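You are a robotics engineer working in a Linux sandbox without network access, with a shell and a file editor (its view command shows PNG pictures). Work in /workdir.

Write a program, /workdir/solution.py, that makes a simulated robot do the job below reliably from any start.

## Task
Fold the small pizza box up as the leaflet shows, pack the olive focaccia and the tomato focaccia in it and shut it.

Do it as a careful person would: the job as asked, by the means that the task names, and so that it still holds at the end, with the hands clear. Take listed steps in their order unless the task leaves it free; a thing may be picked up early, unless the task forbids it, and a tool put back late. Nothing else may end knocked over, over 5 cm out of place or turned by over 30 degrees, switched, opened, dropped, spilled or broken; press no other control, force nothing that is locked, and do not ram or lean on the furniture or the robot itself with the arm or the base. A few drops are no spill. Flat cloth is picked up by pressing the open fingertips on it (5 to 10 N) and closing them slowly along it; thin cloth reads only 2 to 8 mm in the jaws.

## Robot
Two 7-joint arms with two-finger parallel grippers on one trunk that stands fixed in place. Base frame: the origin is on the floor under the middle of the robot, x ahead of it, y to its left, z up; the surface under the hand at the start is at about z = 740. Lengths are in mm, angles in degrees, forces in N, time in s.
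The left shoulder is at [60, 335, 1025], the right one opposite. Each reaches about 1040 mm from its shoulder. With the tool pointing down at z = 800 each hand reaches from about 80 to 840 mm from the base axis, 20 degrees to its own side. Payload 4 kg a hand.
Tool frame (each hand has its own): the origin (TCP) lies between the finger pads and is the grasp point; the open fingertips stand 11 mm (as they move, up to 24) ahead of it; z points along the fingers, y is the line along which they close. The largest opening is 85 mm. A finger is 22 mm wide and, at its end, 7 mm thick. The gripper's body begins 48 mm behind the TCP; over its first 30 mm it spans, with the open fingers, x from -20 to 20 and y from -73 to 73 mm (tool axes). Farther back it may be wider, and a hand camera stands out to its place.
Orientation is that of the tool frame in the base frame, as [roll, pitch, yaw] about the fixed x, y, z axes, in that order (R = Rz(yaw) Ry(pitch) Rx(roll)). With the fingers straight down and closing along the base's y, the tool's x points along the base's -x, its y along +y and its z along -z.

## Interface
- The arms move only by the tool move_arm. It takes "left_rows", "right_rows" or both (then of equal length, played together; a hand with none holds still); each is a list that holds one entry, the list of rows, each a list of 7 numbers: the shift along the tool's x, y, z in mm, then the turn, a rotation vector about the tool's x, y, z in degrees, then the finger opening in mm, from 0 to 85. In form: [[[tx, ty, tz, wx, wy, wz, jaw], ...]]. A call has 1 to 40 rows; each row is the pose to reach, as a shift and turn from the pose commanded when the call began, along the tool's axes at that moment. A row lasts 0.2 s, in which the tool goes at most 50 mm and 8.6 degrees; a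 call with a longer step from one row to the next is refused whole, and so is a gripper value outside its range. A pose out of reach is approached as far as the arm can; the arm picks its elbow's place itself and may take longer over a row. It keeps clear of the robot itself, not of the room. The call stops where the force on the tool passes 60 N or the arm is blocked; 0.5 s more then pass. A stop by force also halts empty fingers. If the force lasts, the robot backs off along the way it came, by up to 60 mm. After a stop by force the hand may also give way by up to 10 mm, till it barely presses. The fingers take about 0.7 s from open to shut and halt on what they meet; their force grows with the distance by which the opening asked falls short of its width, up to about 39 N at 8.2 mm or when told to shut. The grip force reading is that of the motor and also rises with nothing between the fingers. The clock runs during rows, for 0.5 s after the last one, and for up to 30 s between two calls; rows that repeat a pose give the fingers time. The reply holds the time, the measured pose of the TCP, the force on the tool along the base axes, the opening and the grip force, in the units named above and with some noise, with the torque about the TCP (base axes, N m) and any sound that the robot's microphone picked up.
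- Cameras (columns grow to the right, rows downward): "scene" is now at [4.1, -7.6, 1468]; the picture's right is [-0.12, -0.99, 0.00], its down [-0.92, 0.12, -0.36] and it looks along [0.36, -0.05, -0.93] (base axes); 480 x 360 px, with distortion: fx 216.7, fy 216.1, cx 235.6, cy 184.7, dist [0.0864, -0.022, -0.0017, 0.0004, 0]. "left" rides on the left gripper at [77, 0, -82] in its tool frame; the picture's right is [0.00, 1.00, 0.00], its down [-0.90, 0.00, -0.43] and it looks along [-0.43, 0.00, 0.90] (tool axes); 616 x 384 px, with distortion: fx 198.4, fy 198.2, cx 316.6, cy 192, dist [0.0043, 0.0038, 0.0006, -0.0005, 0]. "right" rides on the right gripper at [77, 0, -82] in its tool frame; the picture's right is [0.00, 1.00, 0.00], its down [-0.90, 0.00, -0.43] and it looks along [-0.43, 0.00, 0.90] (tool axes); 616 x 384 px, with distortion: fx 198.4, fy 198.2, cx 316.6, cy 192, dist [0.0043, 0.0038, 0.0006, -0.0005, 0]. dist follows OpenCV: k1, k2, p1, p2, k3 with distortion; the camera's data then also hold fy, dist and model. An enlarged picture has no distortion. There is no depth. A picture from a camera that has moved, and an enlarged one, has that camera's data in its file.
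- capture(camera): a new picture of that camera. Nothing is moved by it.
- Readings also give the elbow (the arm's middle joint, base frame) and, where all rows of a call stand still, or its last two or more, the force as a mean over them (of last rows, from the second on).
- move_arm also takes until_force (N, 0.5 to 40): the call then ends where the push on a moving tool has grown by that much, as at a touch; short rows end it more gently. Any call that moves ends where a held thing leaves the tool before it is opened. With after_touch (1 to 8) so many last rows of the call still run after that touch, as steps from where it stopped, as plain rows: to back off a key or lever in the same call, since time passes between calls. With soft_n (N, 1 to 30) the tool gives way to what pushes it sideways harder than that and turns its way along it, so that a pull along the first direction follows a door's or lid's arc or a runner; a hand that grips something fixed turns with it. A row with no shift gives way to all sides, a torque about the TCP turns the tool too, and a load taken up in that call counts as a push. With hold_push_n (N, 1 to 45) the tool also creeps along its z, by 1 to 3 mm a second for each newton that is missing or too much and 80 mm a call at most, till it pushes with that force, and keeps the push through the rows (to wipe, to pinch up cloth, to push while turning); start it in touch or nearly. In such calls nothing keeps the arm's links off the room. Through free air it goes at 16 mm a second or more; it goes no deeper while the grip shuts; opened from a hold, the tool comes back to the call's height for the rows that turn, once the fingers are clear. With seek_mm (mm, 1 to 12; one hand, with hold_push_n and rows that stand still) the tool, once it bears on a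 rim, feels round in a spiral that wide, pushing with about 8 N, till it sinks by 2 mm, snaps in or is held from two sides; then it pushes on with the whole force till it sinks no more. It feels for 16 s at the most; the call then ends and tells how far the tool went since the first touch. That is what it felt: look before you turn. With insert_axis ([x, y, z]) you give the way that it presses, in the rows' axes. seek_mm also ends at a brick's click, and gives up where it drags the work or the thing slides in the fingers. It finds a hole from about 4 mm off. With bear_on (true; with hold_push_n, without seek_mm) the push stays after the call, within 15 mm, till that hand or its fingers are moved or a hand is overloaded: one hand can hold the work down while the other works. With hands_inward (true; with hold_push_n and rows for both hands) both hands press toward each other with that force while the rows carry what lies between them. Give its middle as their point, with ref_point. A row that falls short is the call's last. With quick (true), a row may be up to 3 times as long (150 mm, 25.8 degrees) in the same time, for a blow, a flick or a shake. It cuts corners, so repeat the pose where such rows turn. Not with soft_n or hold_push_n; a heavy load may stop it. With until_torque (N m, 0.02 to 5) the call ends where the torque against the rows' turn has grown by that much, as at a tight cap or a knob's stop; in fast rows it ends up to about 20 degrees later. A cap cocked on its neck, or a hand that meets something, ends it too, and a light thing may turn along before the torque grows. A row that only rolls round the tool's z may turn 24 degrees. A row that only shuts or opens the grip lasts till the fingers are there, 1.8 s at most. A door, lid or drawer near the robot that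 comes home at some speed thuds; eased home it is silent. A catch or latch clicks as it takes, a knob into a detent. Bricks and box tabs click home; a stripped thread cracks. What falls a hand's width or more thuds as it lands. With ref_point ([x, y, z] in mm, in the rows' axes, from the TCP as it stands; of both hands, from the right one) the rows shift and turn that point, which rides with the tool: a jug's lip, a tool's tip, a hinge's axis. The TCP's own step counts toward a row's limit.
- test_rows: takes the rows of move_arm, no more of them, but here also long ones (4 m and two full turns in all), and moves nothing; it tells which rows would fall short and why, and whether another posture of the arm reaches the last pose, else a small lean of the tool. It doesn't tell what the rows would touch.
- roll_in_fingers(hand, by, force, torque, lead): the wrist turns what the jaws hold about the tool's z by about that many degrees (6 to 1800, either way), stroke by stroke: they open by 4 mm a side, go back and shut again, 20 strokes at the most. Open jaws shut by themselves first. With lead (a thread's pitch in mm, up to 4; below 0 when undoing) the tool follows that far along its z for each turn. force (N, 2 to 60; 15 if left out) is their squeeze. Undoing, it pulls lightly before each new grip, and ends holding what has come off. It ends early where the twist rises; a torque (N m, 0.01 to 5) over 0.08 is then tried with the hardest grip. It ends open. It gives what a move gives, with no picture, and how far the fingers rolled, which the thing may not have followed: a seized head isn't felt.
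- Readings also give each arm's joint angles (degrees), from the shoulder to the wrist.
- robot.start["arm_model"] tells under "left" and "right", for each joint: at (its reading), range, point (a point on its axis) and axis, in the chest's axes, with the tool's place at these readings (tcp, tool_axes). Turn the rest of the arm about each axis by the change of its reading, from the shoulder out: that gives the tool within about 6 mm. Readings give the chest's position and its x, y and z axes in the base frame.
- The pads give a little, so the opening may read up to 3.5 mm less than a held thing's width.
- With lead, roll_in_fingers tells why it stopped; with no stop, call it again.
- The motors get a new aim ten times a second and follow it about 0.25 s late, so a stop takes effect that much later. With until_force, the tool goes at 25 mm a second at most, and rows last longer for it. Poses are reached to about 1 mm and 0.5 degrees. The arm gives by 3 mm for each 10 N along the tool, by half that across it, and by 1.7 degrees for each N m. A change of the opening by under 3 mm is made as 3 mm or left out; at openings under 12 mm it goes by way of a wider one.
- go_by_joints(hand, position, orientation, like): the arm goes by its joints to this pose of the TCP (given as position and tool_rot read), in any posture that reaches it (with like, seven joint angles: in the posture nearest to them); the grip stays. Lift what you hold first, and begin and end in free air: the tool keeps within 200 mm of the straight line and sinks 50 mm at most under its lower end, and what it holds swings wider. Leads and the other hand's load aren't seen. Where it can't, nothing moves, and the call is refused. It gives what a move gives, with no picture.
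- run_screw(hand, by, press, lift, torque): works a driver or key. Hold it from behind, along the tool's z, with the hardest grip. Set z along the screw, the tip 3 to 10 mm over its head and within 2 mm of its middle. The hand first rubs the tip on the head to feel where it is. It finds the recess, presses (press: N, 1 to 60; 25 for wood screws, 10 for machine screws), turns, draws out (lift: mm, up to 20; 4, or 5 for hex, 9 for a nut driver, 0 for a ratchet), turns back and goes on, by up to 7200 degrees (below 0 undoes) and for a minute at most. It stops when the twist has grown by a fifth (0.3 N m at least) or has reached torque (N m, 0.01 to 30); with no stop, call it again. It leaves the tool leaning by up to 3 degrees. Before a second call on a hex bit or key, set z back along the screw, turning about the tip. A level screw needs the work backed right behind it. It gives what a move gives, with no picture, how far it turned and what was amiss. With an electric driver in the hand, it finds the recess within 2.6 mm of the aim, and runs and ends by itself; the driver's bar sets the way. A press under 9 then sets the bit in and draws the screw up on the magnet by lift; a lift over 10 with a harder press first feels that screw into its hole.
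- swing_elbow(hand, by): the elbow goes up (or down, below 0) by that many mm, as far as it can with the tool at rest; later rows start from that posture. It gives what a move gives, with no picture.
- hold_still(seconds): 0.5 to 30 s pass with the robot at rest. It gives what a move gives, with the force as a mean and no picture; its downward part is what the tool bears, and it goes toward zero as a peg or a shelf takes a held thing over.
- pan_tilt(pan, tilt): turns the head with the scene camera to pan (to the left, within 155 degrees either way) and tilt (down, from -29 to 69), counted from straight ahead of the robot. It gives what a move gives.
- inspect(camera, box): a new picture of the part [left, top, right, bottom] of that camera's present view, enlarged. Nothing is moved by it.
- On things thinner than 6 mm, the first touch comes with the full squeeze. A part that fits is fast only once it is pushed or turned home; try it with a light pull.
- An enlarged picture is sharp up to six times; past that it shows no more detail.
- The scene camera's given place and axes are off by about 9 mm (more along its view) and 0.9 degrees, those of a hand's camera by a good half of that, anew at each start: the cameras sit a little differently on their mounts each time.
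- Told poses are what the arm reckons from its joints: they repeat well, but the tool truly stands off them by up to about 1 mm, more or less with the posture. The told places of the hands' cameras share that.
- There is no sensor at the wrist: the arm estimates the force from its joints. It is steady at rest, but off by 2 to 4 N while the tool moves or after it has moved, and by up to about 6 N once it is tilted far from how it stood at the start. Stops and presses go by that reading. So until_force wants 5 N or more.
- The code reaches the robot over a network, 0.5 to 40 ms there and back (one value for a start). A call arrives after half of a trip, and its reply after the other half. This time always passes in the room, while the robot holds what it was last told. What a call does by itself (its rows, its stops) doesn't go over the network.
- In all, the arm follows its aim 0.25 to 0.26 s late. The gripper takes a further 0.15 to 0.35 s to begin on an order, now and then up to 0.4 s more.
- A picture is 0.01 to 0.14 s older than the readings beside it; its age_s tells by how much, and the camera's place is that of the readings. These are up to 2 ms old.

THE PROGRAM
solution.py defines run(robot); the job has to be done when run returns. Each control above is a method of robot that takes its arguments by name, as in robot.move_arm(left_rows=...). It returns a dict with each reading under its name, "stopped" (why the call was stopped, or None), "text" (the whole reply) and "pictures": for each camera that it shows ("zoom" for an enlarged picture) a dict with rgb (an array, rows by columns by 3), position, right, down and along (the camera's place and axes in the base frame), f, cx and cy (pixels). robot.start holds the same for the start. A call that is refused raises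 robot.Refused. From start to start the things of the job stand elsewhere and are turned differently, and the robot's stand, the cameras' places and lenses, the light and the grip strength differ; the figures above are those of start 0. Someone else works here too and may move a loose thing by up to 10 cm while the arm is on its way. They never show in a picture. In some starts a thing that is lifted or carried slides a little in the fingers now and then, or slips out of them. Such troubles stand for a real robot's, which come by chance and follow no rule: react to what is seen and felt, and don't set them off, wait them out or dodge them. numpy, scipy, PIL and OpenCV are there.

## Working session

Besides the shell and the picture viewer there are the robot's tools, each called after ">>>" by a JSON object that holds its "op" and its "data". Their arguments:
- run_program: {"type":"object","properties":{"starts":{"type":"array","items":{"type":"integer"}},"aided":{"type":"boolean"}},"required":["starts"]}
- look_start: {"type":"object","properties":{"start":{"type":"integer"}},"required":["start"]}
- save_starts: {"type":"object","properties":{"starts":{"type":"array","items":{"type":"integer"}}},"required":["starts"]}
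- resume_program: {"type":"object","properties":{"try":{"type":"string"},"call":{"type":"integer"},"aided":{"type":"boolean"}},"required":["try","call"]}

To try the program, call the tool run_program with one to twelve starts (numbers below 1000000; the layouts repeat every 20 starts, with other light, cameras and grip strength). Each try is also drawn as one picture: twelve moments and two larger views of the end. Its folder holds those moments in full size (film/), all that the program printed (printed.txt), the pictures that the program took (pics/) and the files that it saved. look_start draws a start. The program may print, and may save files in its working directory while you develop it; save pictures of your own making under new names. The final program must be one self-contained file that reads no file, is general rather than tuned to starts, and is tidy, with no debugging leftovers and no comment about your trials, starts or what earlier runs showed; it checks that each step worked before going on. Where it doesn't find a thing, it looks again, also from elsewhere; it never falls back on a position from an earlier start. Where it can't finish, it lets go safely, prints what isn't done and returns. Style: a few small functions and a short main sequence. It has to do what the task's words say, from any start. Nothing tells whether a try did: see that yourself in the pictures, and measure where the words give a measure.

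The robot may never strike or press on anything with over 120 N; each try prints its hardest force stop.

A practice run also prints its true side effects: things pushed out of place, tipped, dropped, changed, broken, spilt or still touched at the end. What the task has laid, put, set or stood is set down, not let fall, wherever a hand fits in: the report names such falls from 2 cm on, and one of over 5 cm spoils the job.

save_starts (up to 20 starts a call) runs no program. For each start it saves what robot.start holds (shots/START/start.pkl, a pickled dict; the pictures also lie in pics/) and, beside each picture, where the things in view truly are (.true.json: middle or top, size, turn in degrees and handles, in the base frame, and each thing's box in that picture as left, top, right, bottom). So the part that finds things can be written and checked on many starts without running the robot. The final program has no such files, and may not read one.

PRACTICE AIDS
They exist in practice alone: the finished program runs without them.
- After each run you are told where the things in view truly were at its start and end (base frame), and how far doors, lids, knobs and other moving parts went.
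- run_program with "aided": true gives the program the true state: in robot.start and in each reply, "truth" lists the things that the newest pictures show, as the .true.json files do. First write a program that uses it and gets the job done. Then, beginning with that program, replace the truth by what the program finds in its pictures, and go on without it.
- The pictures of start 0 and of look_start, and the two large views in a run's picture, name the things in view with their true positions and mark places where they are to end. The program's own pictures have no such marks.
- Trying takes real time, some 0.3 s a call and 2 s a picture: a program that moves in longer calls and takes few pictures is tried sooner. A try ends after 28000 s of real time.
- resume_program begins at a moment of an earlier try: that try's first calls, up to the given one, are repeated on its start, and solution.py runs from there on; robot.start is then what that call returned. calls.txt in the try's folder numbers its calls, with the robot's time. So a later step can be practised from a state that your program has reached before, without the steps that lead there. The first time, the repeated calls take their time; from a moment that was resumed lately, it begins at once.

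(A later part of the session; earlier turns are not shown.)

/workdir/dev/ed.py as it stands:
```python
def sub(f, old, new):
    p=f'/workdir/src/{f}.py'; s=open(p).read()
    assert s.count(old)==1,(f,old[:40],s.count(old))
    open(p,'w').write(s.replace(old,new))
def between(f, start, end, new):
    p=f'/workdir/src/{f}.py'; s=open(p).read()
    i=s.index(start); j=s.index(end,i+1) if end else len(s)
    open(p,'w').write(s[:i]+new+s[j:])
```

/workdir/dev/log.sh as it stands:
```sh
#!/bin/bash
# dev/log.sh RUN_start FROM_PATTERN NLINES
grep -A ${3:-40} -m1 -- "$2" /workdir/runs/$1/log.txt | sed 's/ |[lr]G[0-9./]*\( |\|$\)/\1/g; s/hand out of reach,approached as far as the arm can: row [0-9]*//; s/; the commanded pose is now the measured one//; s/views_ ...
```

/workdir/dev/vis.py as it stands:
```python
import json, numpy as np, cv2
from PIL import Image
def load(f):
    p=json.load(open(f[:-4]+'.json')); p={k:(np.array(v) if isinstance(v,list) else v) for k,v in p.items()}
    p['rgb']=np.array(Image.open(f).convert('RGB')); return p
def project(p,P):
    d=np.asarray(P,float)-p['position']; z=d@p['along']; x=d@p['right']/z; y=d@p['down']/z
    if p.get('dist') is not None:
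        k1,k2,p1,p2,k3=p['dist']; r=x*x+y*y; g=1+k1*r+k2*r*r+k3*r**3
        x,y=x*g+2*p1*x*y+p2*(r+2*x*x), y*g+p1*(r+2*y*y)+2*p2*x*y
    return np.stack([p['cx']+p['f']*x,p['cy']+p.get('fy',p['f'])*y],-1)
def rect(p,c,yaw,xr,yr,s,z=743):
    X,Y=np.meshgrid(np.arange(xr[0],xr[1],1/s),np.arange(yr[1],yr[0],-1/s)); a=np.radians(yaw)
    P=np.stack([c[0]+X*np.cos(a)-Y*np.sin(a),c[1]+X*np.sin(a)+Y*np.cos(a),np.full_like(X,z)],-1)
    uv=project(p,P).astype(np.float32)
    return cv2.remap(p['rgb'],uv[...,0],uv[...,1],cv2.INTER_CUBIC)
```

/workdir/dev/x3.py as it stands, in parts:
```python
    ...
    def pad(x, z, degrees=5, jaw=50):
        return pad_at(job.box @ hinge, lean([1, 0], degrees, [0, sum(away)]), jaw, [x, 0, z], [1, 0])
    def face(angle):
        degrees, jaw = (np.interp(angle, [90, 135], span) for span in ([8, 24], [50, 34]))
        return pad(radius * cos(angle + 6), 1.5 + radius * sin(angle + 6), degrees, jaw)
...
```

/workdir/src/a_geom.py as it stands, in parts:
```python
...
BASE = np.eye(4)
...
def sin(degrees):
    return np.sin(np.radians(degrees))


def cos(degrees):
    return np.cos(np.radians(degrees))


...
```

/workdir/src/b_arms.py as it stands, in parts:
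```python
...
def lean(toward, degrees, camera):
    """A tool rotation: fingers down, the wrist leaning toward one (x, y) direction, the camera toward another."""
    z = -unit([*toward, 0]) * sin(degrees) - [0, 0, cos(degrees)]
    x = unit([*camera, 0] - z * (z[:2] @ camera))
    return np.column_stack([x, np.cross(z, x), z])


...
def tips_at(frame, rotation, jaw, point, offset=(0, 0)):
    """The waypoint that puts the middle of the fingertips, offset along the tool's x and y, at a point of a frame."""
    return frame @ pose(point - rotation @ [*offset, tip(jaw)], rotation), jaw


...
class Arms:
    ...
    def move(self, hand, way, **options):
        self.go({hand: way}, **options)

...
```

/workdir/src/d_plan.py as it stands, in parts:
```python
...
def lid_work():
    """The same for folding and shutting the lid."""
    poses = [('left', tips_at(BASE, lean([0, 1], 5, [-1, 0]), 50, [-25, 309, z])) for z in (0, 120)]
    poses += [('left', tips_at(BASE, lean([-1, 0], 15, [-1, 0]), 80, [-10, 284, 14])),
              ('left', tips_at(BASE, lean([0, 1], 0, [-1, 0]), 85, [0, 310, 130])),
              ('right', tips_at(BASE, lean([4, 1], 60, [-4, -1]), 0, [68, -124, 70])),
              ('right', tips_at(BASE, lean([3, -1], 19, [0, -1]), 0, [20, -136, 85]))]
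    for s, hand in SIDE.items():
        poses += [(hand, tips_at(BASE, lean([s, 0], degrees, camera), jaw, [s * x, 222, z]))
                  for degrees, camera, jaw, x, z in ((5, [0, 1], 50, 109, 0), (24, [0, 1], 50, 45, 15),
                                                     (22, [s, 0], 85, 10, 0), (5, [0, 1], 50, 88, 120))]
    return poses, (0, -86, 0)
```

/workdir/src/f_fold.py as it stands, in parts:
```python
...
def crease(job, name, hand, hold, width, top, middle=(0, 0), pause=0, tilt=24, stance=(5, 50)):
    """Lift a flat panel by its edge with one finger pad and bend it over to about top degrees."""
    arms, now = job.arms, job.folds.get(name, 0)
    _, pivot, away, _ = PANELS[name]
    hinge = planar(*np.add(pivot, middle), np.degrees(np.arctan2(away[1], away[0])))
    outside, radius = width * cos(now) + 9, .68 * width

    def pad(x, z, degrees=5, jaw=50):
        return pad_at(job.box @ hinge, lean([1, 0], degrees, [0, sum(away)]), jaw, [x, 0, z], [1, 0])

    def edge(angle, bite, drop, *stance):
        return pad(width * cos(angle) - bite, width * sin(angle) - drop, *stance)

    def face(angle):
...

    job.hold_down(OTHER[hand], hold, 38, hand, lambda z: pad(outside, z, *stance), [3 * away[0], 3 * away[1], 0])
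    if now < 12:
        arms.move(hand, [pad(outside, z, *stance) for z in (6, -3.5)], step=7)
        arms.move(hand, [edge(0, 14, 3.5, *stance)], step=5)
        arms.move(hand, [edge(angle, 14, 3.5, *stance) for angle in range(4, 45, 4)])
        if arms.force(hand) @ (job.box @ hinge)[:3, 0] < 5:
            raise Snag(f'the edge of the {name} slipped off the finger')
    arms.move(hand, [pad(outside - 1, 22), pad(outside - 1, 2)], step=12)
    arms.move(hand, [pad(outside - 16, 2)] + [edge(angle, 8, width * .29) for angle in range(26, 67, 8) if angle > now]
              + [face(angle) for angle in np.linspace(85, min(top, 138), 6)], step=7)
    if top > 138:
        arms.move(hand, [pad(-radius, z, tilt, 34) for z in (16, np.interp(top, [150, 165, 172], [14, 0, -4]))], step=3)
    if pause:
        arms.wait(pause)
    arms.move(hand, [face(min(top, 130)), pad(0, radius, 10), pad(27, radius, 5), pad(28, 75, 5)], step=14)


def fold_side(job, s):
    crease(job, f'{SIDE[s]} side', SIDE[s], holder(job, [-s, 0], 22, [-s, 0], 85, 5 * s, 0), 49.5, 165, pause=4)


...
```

```bash
cd /workdir; cat runs/056_start25/log.txt | cut -c1-200; ls runs/056_start25/pics | tail -12
```

```text
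47 hold_down:684 board=(515,-144,744,178) LBE=-16 LFE=-15 LS=73 olive=(557,-146,758,176) box=(491,120,742,-90) tomat=(473,-143,758,-180) E[23,20]
48 hold_down:684 
49 press:296 box=(491,120,741,-90) |rF[-2,-2,18] |rG85.6/1
50 press:300  |rF[-3,-8,30] |rG85.6/2
51 press:300  |rF[-4,-9,37] |rG85.6/2
   start L=[-88.5,-0.8,58.7] cmd=[-89.1,-0.4,58.0] R=[-1.0,0.0,16.4]
52 main:1302 LS=76 |lF[0,3,1] |rF[-4,-9,36] |rG85.6/2
   edge66 L=[-77.3,0.0,54.9] cmd=[-77.9,0.0,54.0] R=[-1.1,-0.0,16.3]
53 main:1304 LS=88 box=(491,121,741,-90) |lF[0,8,-3] |rF[-5,-11,38] |rG85.6/1
   face85 L=[-69.9,-0.6,58.9] cmd=[-66.6,-0.0,59.3] R=[-0.8,0.0,16.5]
58 main:1304 LS=94 |lF[0,9,-2] |rF[-5,-11,38] |rG85.6/2
   face96 L=[-67.0,-0.3,58.5] cmd=[-62.3,0.0,59.5] R=[-0.8,0.0,16.5]
59 main:1304 LS=109 |lF[-2,6,1] |rF[-4,-10,38] |rG85.6/2
   face106 L=[-62.2,-0.6,59.4] cmd=[-60.0,0.0,59.1] R=[-0.9,0.1,16.4]
60 main:1304 LS=122 |lF[-1,5,1] |rF[-4,-9,37] |rG85.6/1
   face117 L=[-58.8,0.1,57.8] cmd=[-58.2,0.0,57.2] R=[-1.1,0.1,16.4]
61 main:1304 LS=132 |lF[-1,4,3] |lG37.5/1 |rF[-4,-9,37] |rG85.6/1
   face127 L=[-57.0,-0.1,55.1] cmd=[-57.1,0.0,53.9] R=[-1.2,0.1,16.3]
62 main:1304 LBE=-18 LFE=-18 LS=141 E[32,17] |lF[0,6,5] |lG34.7/1 |rF[-4,-8,37] |rG85.6/2
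   face138 L=[-55.9,-0.3,51.6] cmd=[-55.6,0.0,49.3] R=[-1.2,0.1,16.3]
63 main:1306 LS=137 |rF[-4,-8,37] |rG85.6/1
   back0 L=[-56.1,-0.3,54.3] cmd=[-56.9,0.0,52.9] R=[-1.2,0.2,16.3]
64 main:1306 LS=91 E[22,18] |rF[-4,-9,37] |rG85.6/2
   back1 L=[-68.7,-0.8,58.5] cmd=[-68.0,0.0,58.5] R=[-1.2,0.2,16.4]
65 main:1306 LS=85 |rF[-3,-9,37] |rG85.6/2
   back2 L=[-91.8,-0.1,56.9] cmd=[-92.9,0.0,56.6] R=[-1.3,0.2,16.3]
66 main:1307  |rF[-3,-8,37] |rG85.6/1
   low L=[-86.9,-0.2,24.9] cmd=[-87.9,-0.0,25.0] R=[-1.4,0.2,16.3]
67 main:1308  |rF[-3,-8,36] |rG85.6/2
   low in L=[-73.4,0.0,24.5] cmd=[-73.4,-0.0,25.0] R=[-1.4,0.2,16.3]
72 main:1310  |lF[0,1,-10] |rF[-4,-9,37] |rG85.6/2
   up1 L=[-73.0,-1.0,27.2] cmd=[-72.0,0.0,31.8] R=[-1.4,-0.0,16.5]
73 main:1310 box=(493,123,741,-90) |lF[2,4,-23] |rF[-4,-8,36] |rG85.6/2
   up2 L=[-73.6,-1.2,28.9] cmd=[-70.7,0.0,38.6] R=[-3.4,0.4,16.6]
   hooked L=[-73.6,-1.2,28.9] cmd=[-70.7,0.0,38.6] R=[-3.4,0.4,16.6]
78 main:1312 box=(493,124,741,-90) |rF[-2,-3,33] |rG85.9/2
79 let_go:287  |rF[-2,-3,33] |rG85.9/2
80 let_go:287 box=(493,124,742,-90)
087_left.json
087_left.png
088_right.json
088_right.png
091_scene.json
091_scene.png
092_zoom.json
092_zoom.png
093_left.json
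093_left.png
094_right.json
094_right.png
```

```bash
cd /workdir; ls runs/056_start25/pics/*.png | tail -12; python3 - <<'Q'
from PIL import Image
import glob
fs=sorted(glob.glob('runs/056_start25/pics/*.png'))[-12:]
z=[f for f in fs if 'zoom' in f]; r=[f for f in fs if 'right' in f]; l=[f for f in fs if 'left' in f]
W=Image.new('RGB',(1850,1240))
for i in range(3):
    a=Image.open(z[i]).resize((616,462)); W.paste(a,(616*i,0))
    W.paste(Image.open(l[i]),(616*i,462)); W.paste(Image.open(r[i]),(616*i,846))
W.save('/tmp/m.png')
Q
```

```text
runs/056_start25/pics/069_scene.png
runs/056_start25/pics/070_zoom.png
runs/056_start25/pics/071_left.png
runs/056_start25/pics/072_right.png
runs/056_start25/pics/085_scene.png
runs/056_start25/pics/086_zoom.png
runs/056_start25/pics/087_left.png
runs/056_start25/pics/088_right.png
runs/056_start25/pics/091_scene.png
runs/056_start25/pics/092_zoom.png
runs/056_start25/pics/093_left.png
runs/056_start25/pics/094_right.png
```

View /tmp/m.png

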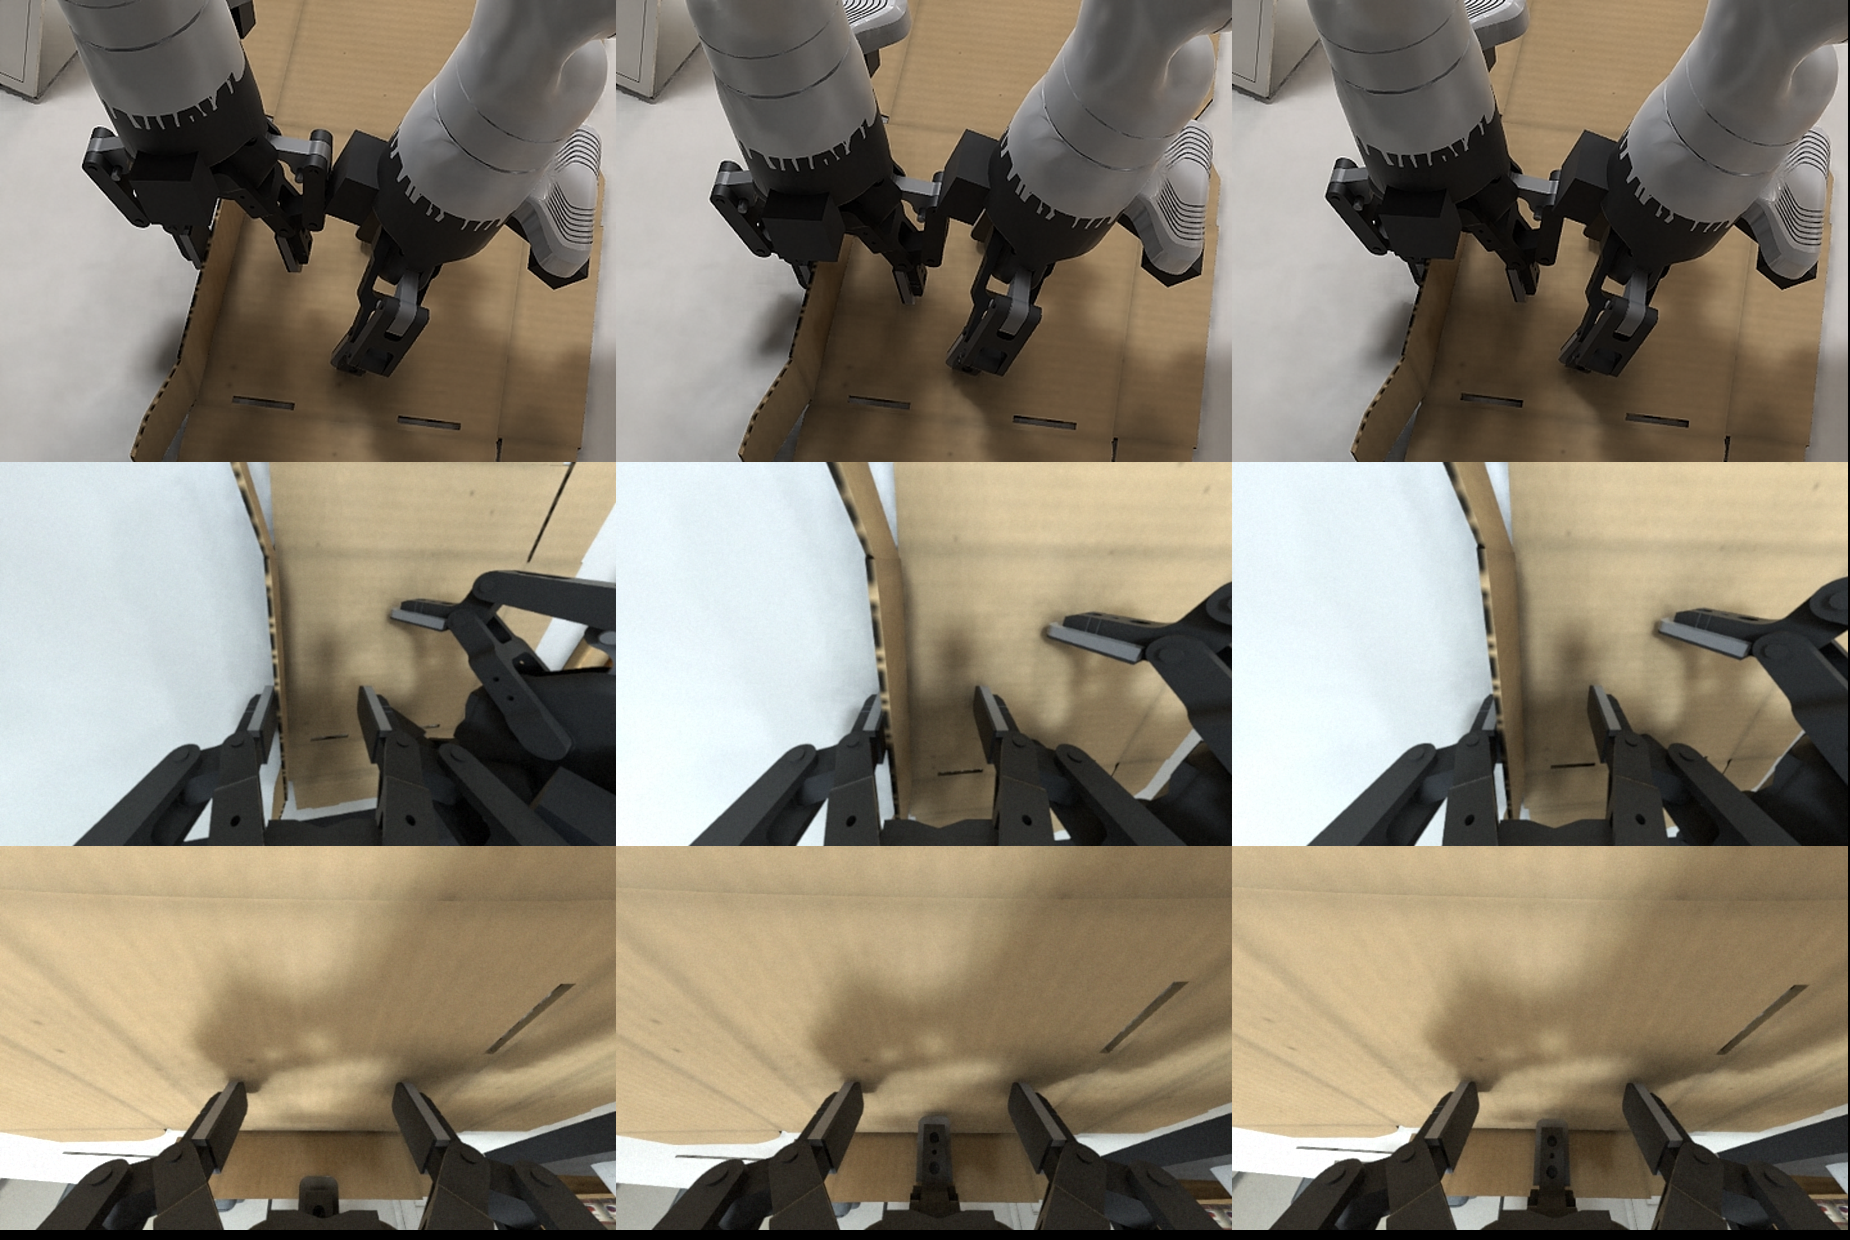

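```bash
cd /workdir; python3 - <<'Q'
exec(open('dev/ed.py').read())
sub('f_fold', "22, [-s, 0], 85, 5 * s, 0), 49.5", "22, [-s, 0], 85, -10 * s, 0), 49.5")
sub('f_fold', "outside, radius = width * cos(now) + 9, .68 * width", "outside, low, radius = width * cos(now) + 9, max(width * sin(now) - 18, 2), .68 * width")
sub('f_fold', """    arms.move(hand, [pad(outside - 1, 22), pad(outside - 1, 2)], step=12)
    arms.move(hand, [pad(outside - 16, 2)] + [edge(angle, 8, width * .29) for angle in range(26, 67, 8) if angle > now]
              + [face(angle) for angle in np.linspace(85, min(top, 138), 6)], step=7)
""", """    arms.move(hand, [pad(outside - 1, low + 20), pad(outside - 1, low)], step=12)
    arms.move(hand, [pad(max(outside - 16, 16), low),
                     *(edge(angle, 8, width * .29) for angle in range(26, 67, 8) if angle > now),
                     *map(face, np.linspace(85, min(top, 138), 6))], step=7)
""")
Q
dev/log.sh 055_start56 "## pack" 75 210
```

```text
283 ## pack
284 foc []
285 foc [[463.2,-17.7,106.2],[177.3,-135.5,178.3],[440.2,61.8,108.4]]
286 loose_focaccias:993  E[29,26]
287 foc [[475.2,-14.7,104.0],[452.4,64.2,108.4]]
288 pick:1015  E[29,45]
289 foc [[478.6,-14.4,103.6],[460.8,64.7,108.4]]
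291 pick:1027 olive=(478,-14,758,104)
293 place:1045 olive=(478,-14,788,104)
294 place:1046 olive=(352,132,787,79)
295 foc [[354.8,129.2,79.2]]
296 lay_down:1036 olive=(389,322,767,79)
297 lay_down:1037 olive=(388,322,753,79)
298 lay_down:1038 olive=(388,323,753,79) E[29,73] TEXT right  (row 8: joint 4 at its end ; short by 10.0 mm and 0.0 degrees)
299 lay_down:1038  TEXT right  (row 2: joint 4 at its end ; short by 15.0 mm and 1.0 degrees)
PRINT Packing: right  (row 2: joint 4 at its end ; short by 15.0 mm and 1.0 degrees)
300 lay_down:1036  E[29,35] |lF[-3,1,-2]
303 let_go:287  |lF[-2,0,-3]
304 let_go:287  |lF[-2,1,-3]
305 look:668  E[29,58]
309 == look t=586 box=[381.0,288.0,-101.0] err=[0.4,-1.9,-0.0] IW=90/84 WT=90/95 LF=40/47 BW=35/40 L=14/9 share=0.88
310 foc [[389.5,320.4,78.2]]
311 foc [[379.4,317.0,78.1],[178.7,-136.5,180.0],[440.2,61.4,108.4]]
312 loose_focaccias:993  E[29,19]
313 foc [[452.5,66.3,108.0]]
314 pick:1015  E[29,36]
315 foc [[455.7,66.0,107.4]]
316 pick:1025  |lF[-3,1,-2]
317 pick:1027 tomat=(454,67,758,108)
318 pick:1028 tomat=(455,66,758,107) |lF[-3,2,-2] TEXT stopped in row 3 (right hand): the held thing left the tool
319 pick:1028 tomat=(455,66,759,107)
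320 place:1045 tomat=(455,66,788,107) |lF[-3,1,-2]
321 place:1046 tomat=(353,131,788,79) |lF[-3,2,-2]
322 foc [[355.0,128.1,79.2]]
323 lay_down:1036 tomat=(376,258,768,79) |lF[-3,1,-1]
324 lay_down:1037 olive=(388,323,752,79) box=(383,288,741,-101) tomat=(375,258,753,79) |lF[-3,1,-1]
325 lay_down:1038 tomat=(376,258,752,79) |lF[-3,1,-1]
326 look:668  E[29,55]
327 spread:227  |lF[-3,2,-2]
328 spread:227  |lF[-3,2,-1]
330 == look t=612 box=[380.8,288.2,-101.1] err=[0.2,-2.2,-0.1] IW=90/84 WT=90/95 LF=40/47 BW=35/40 L=15/9 share=0.86
331 foc [[389.3,321.1,78.2],[376.5,257.2,78.7]]
331 ## shut []
333 hold_down:684  E[0,26]
335 press:296 olive=(388,323,753,79) tomat=(375,258,752,79) |rF[-2,2,11]
336 press:300 box=(383,288,742,-101) tomat=(375,258,753,79) |rF[-1,0,17]
337 press:300  |rF[-1,-1,18]
338 lower_lid:1097  |lF[-3,-1,-1] |rF[-1,-1,19]
339 lower_lid:1098 BW=85 L=17 LF=50 |rF[0,-1,19]
340 lower_lid:1100 BW=91 L=23 box=(383,289,742,-101) |rF[-1,0,19]
341 lower_lid:1100 L=34 |rF[-1,0,19]
342 lower_lid:1100 L=45 |rF[-1,0,20]
343 lower_lid:1100 L=53 |rF[-1,1,19]
344 lower_lid:1103 L=64 olive=(388,323,753,79,1) box=(382,289,742,-101,1) tomat=(375,258,753,79,1) |rF[-1,2,18]
345 lower_lid:1105 olive=(384,324,752,80) box=(379,289,741,-100) tomat=(373,259,752,80) E[-1,18]
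347 tuck_flap:1117 BW=89 LF=113 olive=(384,324,752,81) box=(379,289,741,-99) tomat=(373,258,752,81) E[-1,26] |rF[-3,2,2]
348 tuck_flap:1119 BW=90 L=69 |lF[0,-1,3] |rF[-3,0,-1]
349 tuck_flap:1119 BW=88 L=75 LF=112 |lF[0,-3,3] |rF[-3,0,-2]
350 tuck_flap:1119 BW=87 L=81 LF=104 box=(380,289,741,-99) |lF[2,-1,4] |rF[-3,3,0]
351 tuck_flap:1119 LBE=90 L=86 LF=91 olive=(385,324,752,81) RBE=90 tomat=(374,258,752,81) |lF[3,0,0] |rF[-5,0,-1]
352 tuck_flap:1119 BW=88 L=92 LF=88 olive=(382,325,752,81) box=(377,290,741,-99) tomat=(371,259,752,81)
353 tuck_flap:1120 BW=89 olive=(381,325,752,81)
354 tuck_flap:1121 BW=88 LBE=89 L=93 LF=87 RBE=89 |lF[-2,1,-3]
355 tuck_flap:1123 L=95 LF=85 RBE=90 |rF[0,-2,7]
357 look:668  E[24,25] |lF[-3,1,-2]
358 look:668  |lF[-3,-1,-2]
```

```bash
cd /workdir; dev/log.sh 055_start28 "## pack" 70 190 | sed '/## shut/,$d'; echo ======; dev/log.sh 055_start20 "## pack" 70 190 | sed '/## shut/,$d'
```

```text
256 ## pack
257 foc []
258 foc [[553.8,-149.3,90.0],[551.2,-66.9,93.3]]
259 loose_focaccias:993  E[40,16]
260 foc [[565.0,-148.6,90.0],[562.6,-66.4,93.2]]
261 pick:1015  E[40,31]
262 foc [[567.5,-149.1,90.0],[568.4,-67.9,93.3]]
265 pick:1028 olive=(565,-149,758,90)
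266 place:1045 olive=(565,-149,787,90)
267 place:1046 olive=(406,18,749,91)
268 foc []
272 look:668  E[40,57]
276 == look t=525 box=[404.2,177.6,-89.0] err=[-0.6,-1.8,-0.0] BW=35/40 L=12/6 LF=38/46 RBE=90/95 WT=90/87 share=0.91
277 foc []
278 foc [[551.5,-65.8,96.3]]
279 loose_focaccias:993  E[40,18]
280 foc [[412.8,13.7,90.0],[560.7,-64.8,94.0]]
281 pick:1015  E[40,30]
282 foc [[413.8,17.0,90.0]]
284 foc [[409.5,18.0,90.0]]
286 foc [[409.8,17.5,90.0]]
290 place:1045 olive=(406,17,788,91)
291 place:1046 olive=(406,18,787,92)
292 foc [[409.2,17.3,91.3]]
293 lay_down:1036 olive=(402,212,767,92)
294 lay_down:1037 olive=(403,212,753,91)
295 lay_down:1038 olive=(403,212,752,91)
296 look:668  E[40,58]
300 == look t=552 box=[404.3,177.9,-89.0] err=[-0.9,-1.7,-0.0] BW=35/40 L=12/6 LF=37/46 RBE=89/95 WT=90/87 share=0.92
301 foc [[404.3,209.4,90.0]]
302 foc [[551.8,-66.0,93.4]]
303 loose_focaccias:993  E[39,18]
304 foc [[560.5,-64.6,94.8]]
305 pick:1015  E[39,34] |lF[-2,3,2]
306 foc [[564.5,-65.2,94.2]]
307 pick:1025  |lF[-2,3,2]
308 pick:1027 tomat=(562,-65,758,93) |lF[-2,3,3]
309 pick:1028 tomat=(563,-66,758,94) TEXT stopped in row 3 (right hand): the held thing left the tool
310 pick:1028  |lF[-1,3,2]
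311 pick:1027  |lF[-2,3,2]
313 place:1045 tomat=(562,-66,788,94) |lF[-2,3,2]
314 place:1046 tomat=(479,-13,756,92,17) |lF[-1,3,3] TEXT stopped in row 8 (right hand): the held thing left the tool
PRINT Packing: stopped in row 8 (right hand): the held thing left the tool
315 let_go:287  |lF[-2,3,2]
316 let_go:287  |lF[1,0,3]
317 look:668  E[39,58] |lF[0,3,0]
318 spread:227  |lF[0,3,0]
319 spread:227  |lF[0,3,0]
321 == look t=580 box=[404.0,177.9,-89.0] err=[-1.0,-1.9,-0.0] BW=35/40 L=13/6 LF=37/46 RBE=89/95 WT=90/87 share=0.91
322 foc [[403.4,209.2,91.6]]
323 foc [[468.5,-17.9,91.8]]
324 loose_focaccias:993  E[39,16] |lF[1,3,0]
325 foc [[404.0,198.1,90.0],[479.0,-13.4,90.0]]
326 pick:1015  E[39,31] |lF[1,3,0]
327 foc [[482.3,-13.9,90.0]]
======
260 ## pack
261 foc []
262 foc [[346.1,-179.0,37.2],[412.0,-127.1,42.0]]
263 loose_focaccias:993  E[46,-24]
264 foc [[354.4,-180.3,36.9],[418.3,-129.2,40.9]]
265 pick:1015  E[46,-33] |lF[-3,0,-2]
266 foc [[355.8,-181.1,36.0],[419.9,-130.5,40.9]]
267 pick:1025  |lF[-3,0,-2]
268 pick:1027 olive=(355,-180,758,36) |lF[-3,0,-2]
269 pick:1028 olive=(354,-180,758,36) |lF[-3,0,-2] |rF[0,0,3]
270 place:1045 olive=(355,-179,787,36) |lF[-3,0,-2]
271 place:1046 olive=(359,-164,787,43) |rG43.1/1 TEXT stopped in row 2 (right hand): the held thing left the tool
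PRINT Packing: stopped in row 2 (right hand): the held thing left the tool
273 let_go:287 olive=(359,-164,758,43)
274 look:668  E[45,-17]
276 spread:227  E[45,24]
278 == look t=539 box=[387.6,113.6,-88.8] err=[0.4,-1.5,0.2] BW=34/40 L=13/7 LF=38/46 share=0.87
279 foc []
280 foc [[349.7,-162.9,42.4],[412.1,-127.3,42.5]]
281 loose_focaccias:993  E[45,-4]
282 foc [[356.5,-165.4,42.7],[418.7,-129.2,40.8]]
283 pick:1015  E[45,13]
284 foc [[358.6,-166.8,42.6],[420.2,-129.8,40.0]]
286 pick:1027 olive=(357,-165,758,43)
287 pick:1028 olive=(357,-166,758,43)
288 place:1045 olive=(357,-166,788,43)
289 place:1046 olive=(392,-46,787,91) E[45,24]
290 foc []
291 lay_down:1036 olive=(388,147,768,91)
292 lay_down:1037 olive=(388,146,753,91)
293 lay_down:1038 olive=(388,147,752,91)
294 look:668  E[45,57]
298 == look t=565 box=[387.6,113.6,-88.8] err=[0.4,-1.4,0.2] BW=33/40 L=14/7 LF=38/46 RLW=96/99 share=0.87
299 foc [[389.1,143.6,90.0]]
300 foc [[380.1,144.7,90.0],[411.8,-127.1,42.9]]
301 loose_focaccias:993  E[44,7]
302 foc [[420.5,-127.9,41.6]]
303 pick:1015  E[44,18]
304 foc [[422.0,-128.5,40.6]]
306 pick:1027 board=(390,-153,744,39) tomat=(422,-128,758,41)
307 pick:1028 board=(390,-152,744,39) tomat=(421,-128,758,41) TEXT stopped in row 3 (right hand): the held thing left the tool
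309 place:1045 tomat=(421,-129,788,41)
310 place:1046 tomat=(394,-46,787,91) E[44,27]
311 foc [[396.4,-47.7,90.0]]
312 lay_down:1036 tomat=(388,82,767,91)
313 lay_down:1037 tomat=(388,82,753,91)
314 lay_down:1038 tomat=(389,82,752,91)
315 look:668  E[44,60]
319 == look t=592 box=[387.6,113.6,-88.8] err=[0.4,-1.4,0.2] BW=33/40 L=14/7 LF=38/46 LLW=96/99 RLW=95/99 share=0.87
320 foc [[389.1,145.1,90.0],[389.8,81.3,90.0]]
```

```bash
cd /workdir; cat src/c_vision.py; cat dev/t3.py; cat dev/off.py
```

```text
# ---------------------------------------------------------------- seeing

CELL = 4.
MAP_CORNER, MAP_SHAPE = np.array([-100., -600.]), (330, 380)


def map_points(z):
    """The base-frame points of the table map, at height z."""
    x, y = np.indices(MAP_SHAPE) * CELL + MAP_CORNER[:, None, None]
    return np.dstack([x, y, np.full_like(x, z)])


def fill(shape, polygons):
    """A mask of the convex hulls of point sets given as (column, row)."""
    mask = np.zeros(shape, np.uint8)
    for points in polygons:
        cv2.fillConvexPoly(mask, cv2.convexHull(np.int32(np.round(points.reshape(-1, 2) * 16))), 1, shift=4)
    return mask


def sample(image, pixels):
    return ndimage.map_coordinates(image, [pixels[..., 1], pixels[..., 0]], order=1)


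class View:
    """A picture, with its colours measured against the white of the table."""

    def __init__(self, picture, mount=BASE):
        self.told = pose(picture['position'], np.column_stack([picture[k] for k in ('right', 'down', 'along')]))
        self.frame = self.told @ mount
        self.lens = np.array([[picture['f'], 0, picture['cx']], [0, picture.get('fy', picture['f']), picture['cy']],
                              [0, 0, 1]])
        rgb = cv2.undistort(np.asarray(picture['rgb']), self.lens, np.array(picture.get('dist', [0.] * 5)))
        rgb = cv2.GaussianBlur(rgb.astype(np.float32), (0, 0), .7) + 2
        rgb /= np.median(rgb[rgb[..., 2] >= np.percentile(rgb[..., 2], 80)], axis=0)
        self.light = rgb[..., 0]
        self.brown = np.log(rgb[..., 0] / rgb[..., 2])
        self.red = np.log(rgb[..., 0] / rgb[..., 1])
        self.clear = ndimage.minimum_filter(self.light, 3) > np.where(self.brown > .4, .12, .22)
        # +1 on card, -1 on the bare table, 0 where a finger or something dark is in the way.
        self.card = np.clip(self.brown / .15 - 1.4, -1, 1) * self.clear

    def project(self, points, frame=None):
        seen = apply(np.linalg.inv(self.frame if frame is None else frame), points) @ self.lens.T
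        return seen[..., :2] / np.maximum(seen[..., 2:], 1)

    def silhouette(self, corners):
        return fill(self.card.shape, [self.project(slab) for slab in corners])

    def evidence(self, edge):
        """How each pixel speaks for the box: the board and the floor are brown too, so brown beside white counts most."""
        table = self.silhouette([apply(edge, grid([8, 900], [-700, 700], [0]))])
        return self.card * table * np.where(ndimage.minimum_filter(self.card, 13) < -.5, 1, .15)

    def shadow(self, points):
        """Where points appear on the table, in cells of the table map as (column, row)."""
        eye = self.frame[:3, 3]
        on_table = eye + (points - eye) * (eye[2] - TABLE) / (eye[2] - points[..., 2:])
        return ((on_table[..., :2] - MAP_CORNER) / CELL)[..., ::-1]

    def on_map(self, image, z=TABLE):
        return sample(image.astype(np.float32), self.project(map_points(z)))


def search_box(views, box, folds, reach, turns):
    """The place within reach of box, turned by one of turns, where its silhouette covers the most card."""
    maps = [view.on_map(view.card * (view.brown < .62)) for view in views]
    shifts = np.hypot(*(np.indices(MAP_SHAPE) - np.array(MAP_SHAPE)[:, None, None] // 2)) * CELL
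    found = []
    for turn in turns:
        corners, score = slabs(box @ planar(0, 0, turn), folds), 0
        for view, card in zip(views, maps):
            inside = fill(MAP_SHAPE, [view.shadow(slab) for slab in corners])
            pattern = 2. * inside - cv2.dilate(inside, np.ones((13, 13)))
            score = score + cv2.filter2D(card, -1, pattern, borderType=cv2.BORDER_CONSTANT)
        cell = np.unravel_index(np.argmax(np.where(shifts <= reach, score, -np.inf)), MAP_SHAPE)
        found.append((score[cell], turn, *((cell - np.array(MAP_SHAPE) // 2) * CELL)))
    _, turn, dx, dy = max(found)
    return pose([dx, dy, 0]) @ box @ planar(0, 0, turn)


def outline_points(view, corners):
    """Points on the edges of the silhouette, with the panel and the outward direction in the picture at each."""
    points, panels, normals = [], [], []
    for panel, slab in enumerate(corners):
        middle = view.project(slab.mean(axis=(0, 1)))
        for start, end in zip(slab.swapaxes(0, 1), np.roll(slab, -1, 1).swapaxes(0, 1)):
            count = int(np.linalg.norm(end[0] - start[0]) / 6)
            first, last = view.project([start[0], end[0]])
            normal = unit((last - first)[::-1] * [1, -1] + 1e-9)
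            normal *= np.sign(normal @ (first - middle))
            face = np.argmax(view.project((start + end) / 2) @ normal)
            points += list(np.linspace(start[face], end[face], count + 2)[1:-1])
            panels += [panel] * count
            normals += [normal] * count
    points, panels, normals = map(np.array, (points, panels, normals))
    ahead = view.project(points)[:, None] + normals[:, None] * np.array([2.5, 4, 6])[:, None]
    free = sample(view.silhouette(corners), ahead).max(axis=1) == 0
    return points[free], panels[free], normals[free]


def find_edges(view, corners, reach):
    """Outline points, their panels and normals, and the pixels within reach where the card really ends."""
    points, panels, normals = outline_points(view, corners)
    offsets = np.arange(-reach - 3, reach + 3.1, .5)
    lines = view.project(points)[:, None] + normals[:, None] * offsets[:, None]
    brown = sample(np.minimum(view.brown, .45), lines)
    drop = -ndimage.gaussian_filter1d(brown, 2, order=1)
    rows, peak = np.arange(len(points)), 6 + np.argmax(drop[:, 6:-6], axis=1)
    before, at, after = (drop[rows, peak + k] for k in (-1, 0, 1))
    exact = offsets[peak] + .25 * (before - after) / np.minimum(before - 2 * at + after, -1e-6)
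    clear = sample(view.clear.astype(np.float32), lines)
    good = ((brown[rows, peak - 6] > .28) & (brown[rows, peak + 6] < .2) & (at >= np.maximum(before, after))
            & (clear[rows, peak - 6] * clear[rows, peak + 6] > .99))
    return [part[good] for part in (points, panels, normals, view.project(points) + normals * exact[:, None])]


def nudge(values):
    return pose(values[:3], Rotation.from_rotvec(values[3:], degrees=True).as_matrix())


def fit_box(views, box, folds, loose=(), cameras=()):
    """Refine the box frame and the loose creases on the edges; returns them and the share of the outline that agrees.

    cameras lists groups of views taken by one camera, whose seat on its mount is then fitted as well.
    """
    softness = np.array([20] * 3 + [2] * len(loose) + [7, 7, 7, 1, 1, 1] * len(cameras))

    def changed(values):
        shift, bends, seats = np.split(values, [3, 3 + len(loose)])
        seats = {view: view.told @ nudge(seat) for seat, group in zip(seats.reshape(-1, 6), cameras) for view in group}
        return (box @ planar(*shift), {**folds, **{name: folds[name] + bend for name, bend in zip(loose, bends)}},
                [seats.get(view, view.frame) for view in views])

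    def misses(values):
        *shape, frames = changed(values)
        moves = panel_frames(*shape) @ np.linalg.inv(panel_frames(box, folds))
        gaps = [values / softness]
        for view, frame, (points, panels, normals, pixels) in zip(views, frames, edges):
            moved = np.einsum('nij,nj->ni', moves[panels, :3, :3], points) + moves[panels, :3, 3]
            gap = np.sum((view.project(moved, frame) - pixels) * normals, axis=1)
            gaps.append(np.sign(gap) * np.sqrt(np.log1p((4 * gap / reach) ** 2)) * reach / 4)
        return np.concatenate(gaps)

    for reach in (12, 6, 3):
        edges = [find_edges(view, slabs(box, folds), reach) for view in views]
        fit = least_squares(misses, np.zeros(len(softness)), x_scale=softness)
        box, folds, frames = changed(fit.x)
        for view, frame in zip(views, frames):
            view.frame = frame
    expected = sum(len(outline_points(view, slabs(box, folds))[0]) for view in views)
    return box, folds, np.sum(abs(fit.fun[len(softness):]) < 1) / expected


def read_folds(evidence, box, assumed, meant):
    """Turn the creases, up to the angles meant, till the silhouette fits best; returns how well, the box and the folds."""
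    def score(folds):
        corners = slabs(box, folds)
        return (sum(np.sum(image * view.silhouette(corners)) for view, image in evidence.items())
                - sum(abs(folds[name] - assumed[name]) for name in meant))

    folds = assumed
    for group in [list(meant)[:2], *([name] for name in meant)]:
        choices = itertools.product(*(np.arange(meant[name] + 5, -40, -5 * len(group)) for name in group))
        folds = max([folds] + [{**folds, **dict(zip(group, angles))} for angles in choices], key=score)
    return score(folds), box, folds


def explain(views, edge, box, folds, meant):
    """The box frame and the folds that the pictures show, be it that a step has done what it meant or nothing."""
    evidence = {view: view.evidence(edge) for view in views}
    guesses = [read_folds(evidence, place, assumed, meant)
               for assumed in ({**folds, **meant}, {**dict.fromkeys(meant, 0), **folds})
               for place in (box, search_box(views, box, assumed, 130, range(-24, 25, 6)))]
    _, box, folds = max(guesses, key=lambda guess: guess[0])
    return fit_box(views, box, folds, [name for name, angle in folds.items() if name in meant or angle != 90])


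def patches(mask, smallest, largest):
    """The cells of each connected patch of a mask whose size lies between the limits."""
    labels, count = ndimage.label(mask)
    sizes = np.bincount(labels.ravel(), minlength=count + 1)
    return [labels == k for k in range(1, count + 1) if smallest <= sizes[k] <= largest]


def find_table_edge(view):
    """A frame on the near edge of the table, its x pointing onto the table; the white front of the top adds a cell."""
    white = view.on_map(view.clear & (view.brown < .2) & (view.light > .55)) > .5
    white = ndimage.binary_opening(white, np.ones((10, 1)))
    x, y = map_points(TABLE)[:, 0, 0], map_points(TABLE)[0, :, 1]
    first = x[np.argmax(white & (x > 150)[:, None], axis=0)]
    usable = (first > 160) & (first < 420) & (y > -450) & (y < 550)
    slope, offset = siegelslopes(first[usable], y[usable])
    return planar(offset + CELL, 0, -np.degrees(np.arctan(slope)), TABLE)


def depth_on_table(edge, points):
    return apply(np.linalg.inv(edge), points)[..., 0]


# Spots on the leaflet, across from its middle and up from its lower edge: on the drawings, and between them.
DRAWN = [(-175, 62), (-140, 62), (-65, 55), (10, 55), (-28, 80), (-28, 30), (100, 28), (100, 72), (150, 28), (150, 72),
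         (-165, 130), (-65, 130), (40, 145), (135, 145), (-165, 215), (-130, 240), (-65, 215), (70, 245)]
PLAIN = [(-100, 60), (45, 55), (74, 55), (178, 28), (178, 72), (-157, 5), (-28, 3), (125, 2), (-100, 125), (0, 125),
         (-60, 92), (10, 92), (125, 98), (-100, 205), (0, 205), (-180, 175)]


def find_leaflet(view, edge):
    """The frame at the middle of the lower edge of the leaflet, which leans back by 27 degrees, or None."""
    places = grid(np.arange(160, 600, 8) + edge[0, 3], np.arange(-700, 900, 8), np.arange(-123, -56, 3))
    ink = np.clip(view.brown, 0, .6) * ndimage.gaussian_filter(view.light > .15, 1, output=float)
    drawn, plain = (sample(ink, view.project(carried(places, [(u, w * sin(27), w * cos(27)) for u, w in spots]))).mean(-1)
                    for spots in (DRAWN, PLAIN))
    best = np.argmax(drawn - 1.5 * plain)
    return planar(*places[best], TABLE) if drawn[best] - 1.5 * plain[best] > .17 else None


def find_focaccias(view, top, around, reach):
    """Frames (Y lengthwise) of the focaccias near a point whose tops lie at that height, the reddest last."""
    steps = np.arange(-reach, reach, 1.5)
    points = np.dstack(np.broadcast_arrays(around[0] + steps[:, None], around[1] + steps, top))
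    brown, light, red = (sample(image, view.project(points)) for image in (view.brown, view.light, view.red))
    found = []
    for shade in (.7, .8, .6):
        crust = ndimage.binary_opening(ndimage.binary_fill_holes((brown > shade) & (light > .38)), np.ones((7, 7)))
        for patch in patches(crust, 1400, 3800):
            middle, size, turn = cv2.minAreaRect(np.float32(points[patch][:, :2]))
            oblong = 36 < min(size) < 70 and 92 < max(size) < 135 and patch.sum() * 1.5 ** 2 > .8 * np.prod(size)
            new = all(np.linalg.norm(frame[:2, 3] - middle) > 30 for _, frame in found)
            if oblong and new and np.median(red[patch] / brown[patch].clip(.1)) > .28:
                found.append((np.percentile(red[patch], 95), planar(*middle, turn + 90 * (size[0] > size[1]), top)))
    return [frame for _, frame in sorted(found, key=lambda pair: pair[0])]
exec(open('/workdir/dev/off.py').read())
np.set_printoptions(precision=0)
def show(m): return ' '.join(f'{m[i]:.0f}'+(['box','sup','over'][i] if i<3 else f'{"CTERO"[(i-3)%5]}{(i-3)//5}') for i in np.argsort(m)[:3] if m[i]<24)
for n in map(int,sys.argv[1:]) if sys.argv[1:] else range(20):
    s=pickle.load(open(f'/workdir/shots/{n}/start.pkl','rb')); d=truth(n); t0=time.time()
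    V={c:View(p) for c,p in s['pictures'].items()}
    t=d['small pizza box']; B=planar(*t['centre'][:2],t['yaw'],TABLE)
    B,_,k=fit_box(list(V.values()),B,{},(),[[v] for v in V.values()])
    edge=find_table_edge(V['scene'])
    L=find_leaflet(V['left'],edge)
    if L is None: L=find_leaflet(V['scene'],edge)
    R=Room(edge,L); R.map_clutter(V['scene'],slabs(B,{}))
    w=({},*side_work()); g=R.best_place(B,*w); m=R.margins(g[None],*w)[:,0]; out=f'{n} {place_of(B)}->{g} {show(m)} over={depth_on_table(edge,carried(g,[(0,-185,0)]))[0]:.0f}'
    b=B; k=0; worst=99
    while np.abs(change_to(b,g)).max()>1 and k<16:
        p=R.next_place(b,{},g); worst=min(worst,R.clearance(carried(np.linspace(p-change_to(b,p),p,10)[1:],footprint({}))).min()); b=planar(*p,TABLE); k+=1; out+=f" {p}" if sys.argv[1:] else ""
    F={'left side':90,'right side':90,'front wall':90,'wall top':90,'inner wall':90,**{f'{a} {e} ear':90 for a in HANDS for e in ('front','back')}}
    w=(F,*lid_work()); g=R.best_place(b,*w); m=R.margins(g[None],*w)[:,0]
    print(out,f'strokes {k} {worst:.0f} tray {g} {show(m)}',f'{time.time()-t0:.0f}s')
import sys,glob,pickle,json,time; sys.path.insert(0,'/workdir/dev')
from vis import load
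from lay import truth
exec(''.join(open(f).read() for f in sorted(glob.glob('/workdir/src/*.py'))))
np.set_printoptions(precision=1,suppress=True,linewidth=200)
def state(run,n=None):
    fs=sorted(glob.glob(f'/workdir/runs/{run}/state_*.pkl'),key=lambda f:int(f.split('_')[-1][:-4]))
    return pickle.load(open(fs[0] if n is None else f'/workdir/runs/{run}/state_{n}.pkl','rb'))
def pics(run,cam=''): return sorted(glob.glob(f'/workdir/runs/{run}/pics/*{cam}.png'))
def view(run,f): return View(load(f),state(run)['state']['mounts'][f[:-4].split('_')[-1]])
```

```bash
cd /workdir; python3 dev/t3.py 16 3 9 1 6 15 5 > /tmp/before.txt 2>&1; python3 - <<'Q'
exec(open('dev/ed.py').read())
sub('d_plan', """              ('right', tips_at(BASE, lean([4, 1], 60""", """              ('right', tips_at(BASE, lean([1, 0], 0, [0, 1]), 44, [-33, 3, 68])),
              ('right', tips_at(BASE, lean([4, 1], 60""")
Q
python3 dev/t3.py 16 3 9 1 6 15 5 > /tmp/after.txt 2>&1; for f in before after; do sed 's/ \[[^]]*\]\( \[[^]]*\]\)* strokes/ strokes/' /tmp/$f.txt | cut -c1-200; echo; done
```

```text
16 [490. 310. -87.]->[ 436  304 -102] 16C10 18R12 18O1 over=35 strokes 2 -4 tray [372 288 -98] 20C6 21T5 2s
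3 [375. 198.  -9.]->[444 192 -90]  over=31 strokes 9 13 tray [396 152 -90]  3s
9 [506. 232. -94.]->[ 468  264 -102] 14over over=-40 strokes 1 27 tray [ 420  264 -102] 14C10 14over 21R13 2s
1 [505. 125. -94.]->[476  72 -86] 14over over=-38 strokes 1 40 tray [420  64 -78] 14over 17R1 17C6 2s
6 [ 436.  308. -108.]->[404 272 -86] 12E0 14over 14O0 over=-5 strokes 1 37 tray [372 232 -90]  2s
15 [ 504.   73. -122.]->[572   8 -94]  over=103 strokes 1 35 tray [380  40 -86]  3s
5 [478. 104. -86.]->[484 120 -90]  over=23 strokes 1 39 tray [396 120 -90]  2s

16 [490. 310. -87.]->[ 436  304 -102] 16C10 18R12 18O1 over=35 strokes 2 -4 tray [364 272 -94] 17T6 20box 2s
3 [375. 198.  -9.]->[444 192 -90]  over=31 strokes 9 13 tray [396 152 -90]  3s
9 [506. 232. -94.]->[ 468  264 -102] 14over over=-40 strokes 1 27 tray [420 240 -98] 9C11 14over 16R14 2s
1 [505. 125. -94.]->[476  72 -86] 14over over=-38 strokes 1 40 tray [420  64 -78] 14over 17R1 17C7 2s
6 [ 436.  308. -108.]->[404 272 -86] 12E0 14over 14O0 over=-5 strokes 1 37 tray [372 232 -90]  2s
15 [ 504.   73. -122.]->[572   8 -94]  over=103 strokes 1 35 tray [380  40 -86]  2s
5 [478. 104. -86.]->[484 120 -90]  over=23 strokes 1 39 tray [396 120 -90]  2s
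```

```bash
cd /workdir; python3 - <<'Q'
exec(open('dev/ed.py').read())
sub('d_plan', "44, [-33, 3, 68])),", "44, [-33, 3, 10])),")
Q
python3 dev/t3.py > /tmp/after.txt 2>&1; cut -c1-200 /tmp/after.txt; grep -h "box=" runs/047_start9/log.txt | grep "== look" | tail -3; grep -h -A25 "## pack" runs/048_start29/log.txt | cut -c1-150 | grep -i "text\|lay_down"
```

```text
0 [ 488.  165. -106.]->[436 136 -82]  over=29 strokes 1 40 tray [396 120 -90]  2s
1 [505. 125. -94.]->[476  72 -86] 14over over=-38 strokes 1 40 tray [420  64 -78] 14over 17R1 17C7 2s
2 [379. 156. -54.]->[436 152 -90]  over=27 strokes 2 27 tray [404 152 -90]  2s
3 [375. 198.  -9.]->[444 192 -90]  over=31 strokes 9 13 tray [396 152 -90]  3s
4 [426. 148.  -4.]->[492 120 -94] 23box over=31 strokes 4 23 tray [396 120 -90]  3s
5 [478. 104. -86.]->[484 120 -90]  over=23 strokes 1 39 tray [396 120 -90]  2s
6 [ 436.  308. -108.]->[404 272 -86] 12E0 14over 14O0 over=-5 strokes 1 37 tray [372 232 -90]  2s
7 [410. 213. -69.]->[436 224 -90]  over=26 strokes 3 -10 tray [412 184 -90] 22C7 2s
8 [519. 169. -92.]->[492 168 -90]  over=27 strokes 1 52 tray [404 168 -90]  2s
9 [506. 232. -94.]->[ 468  264 -102] 14over over=-40 strokes 1 27 tray [420 240 -98] 9C11 14over 16R14 2s
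10 [ 488.  189. -127.]->[500 128 -90]  over=31 strokes 1 30 tray [388 104 -90]  2s
11 [509. 209. -79.]->[484 160 -90]  over=25 strokes 1 17 tray [412 184 -90]  2s
12 [ 529.  177. -107.]->[540 120 -90]  over=31 strokes 1 66 tray [420  88 -78] 14over 2s
13 [439. 176.  20.]->[540  72 -94]  over=75 strokes 6 22 tray [396 120 -90]  3s
14 [ 485.  204. -117.]->[484 168 -90]  over=27 strokes 1 30 tray [396 128 -90]  2s
15 [ 504.   73. -122.]->[572   8 -94]  over=103 strokes 1 35 tray [380  40 -86]  2s
16 [490. 310. -87.]->[ 436  304 -102] 16C10 18R12 18O1 over=35 strokes 2 -4 tray [372 280 -98] 19box 21T6 22R4 2s
17 [546. 177. -91.]->[492 168 -90]  over=35 strokes 1 49 tray [404 152 -90]  2s
18 [ 393.  232. -137.]->[444 200 -90]  over=31 strokes 2 35 tray [412 176 -90]  2s
19 [536. 211. -89.]->[516 152 -90]  over=56 strokes 1 34 tray [412 184 -90]  2s
152 == look t=293 box=[505.5,232.5,-101.0] err=[0.6,-0.4,-0.0] LFE=70/74 RBE=78/75 IW=40/0 share=0.99
167 == look t=320 box=[502.8,233.1,-101.0] err=[-0.0,-0.3,0.0] LFE=70/74 RBE=78/75 IW=40/0 share=0.99
182 == look t=346 box=[500.1,233.6,-101.0] err=[0.4,0.2,0.0] LFE=70/74 RBE=78/75 IW=38/0 share=0.99
303 place:1018 olive=(585,-70,770,74,1) TEXT stopped in row 3 (right hand): the held thing left the tool; the commanded pose is now the measured one
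```

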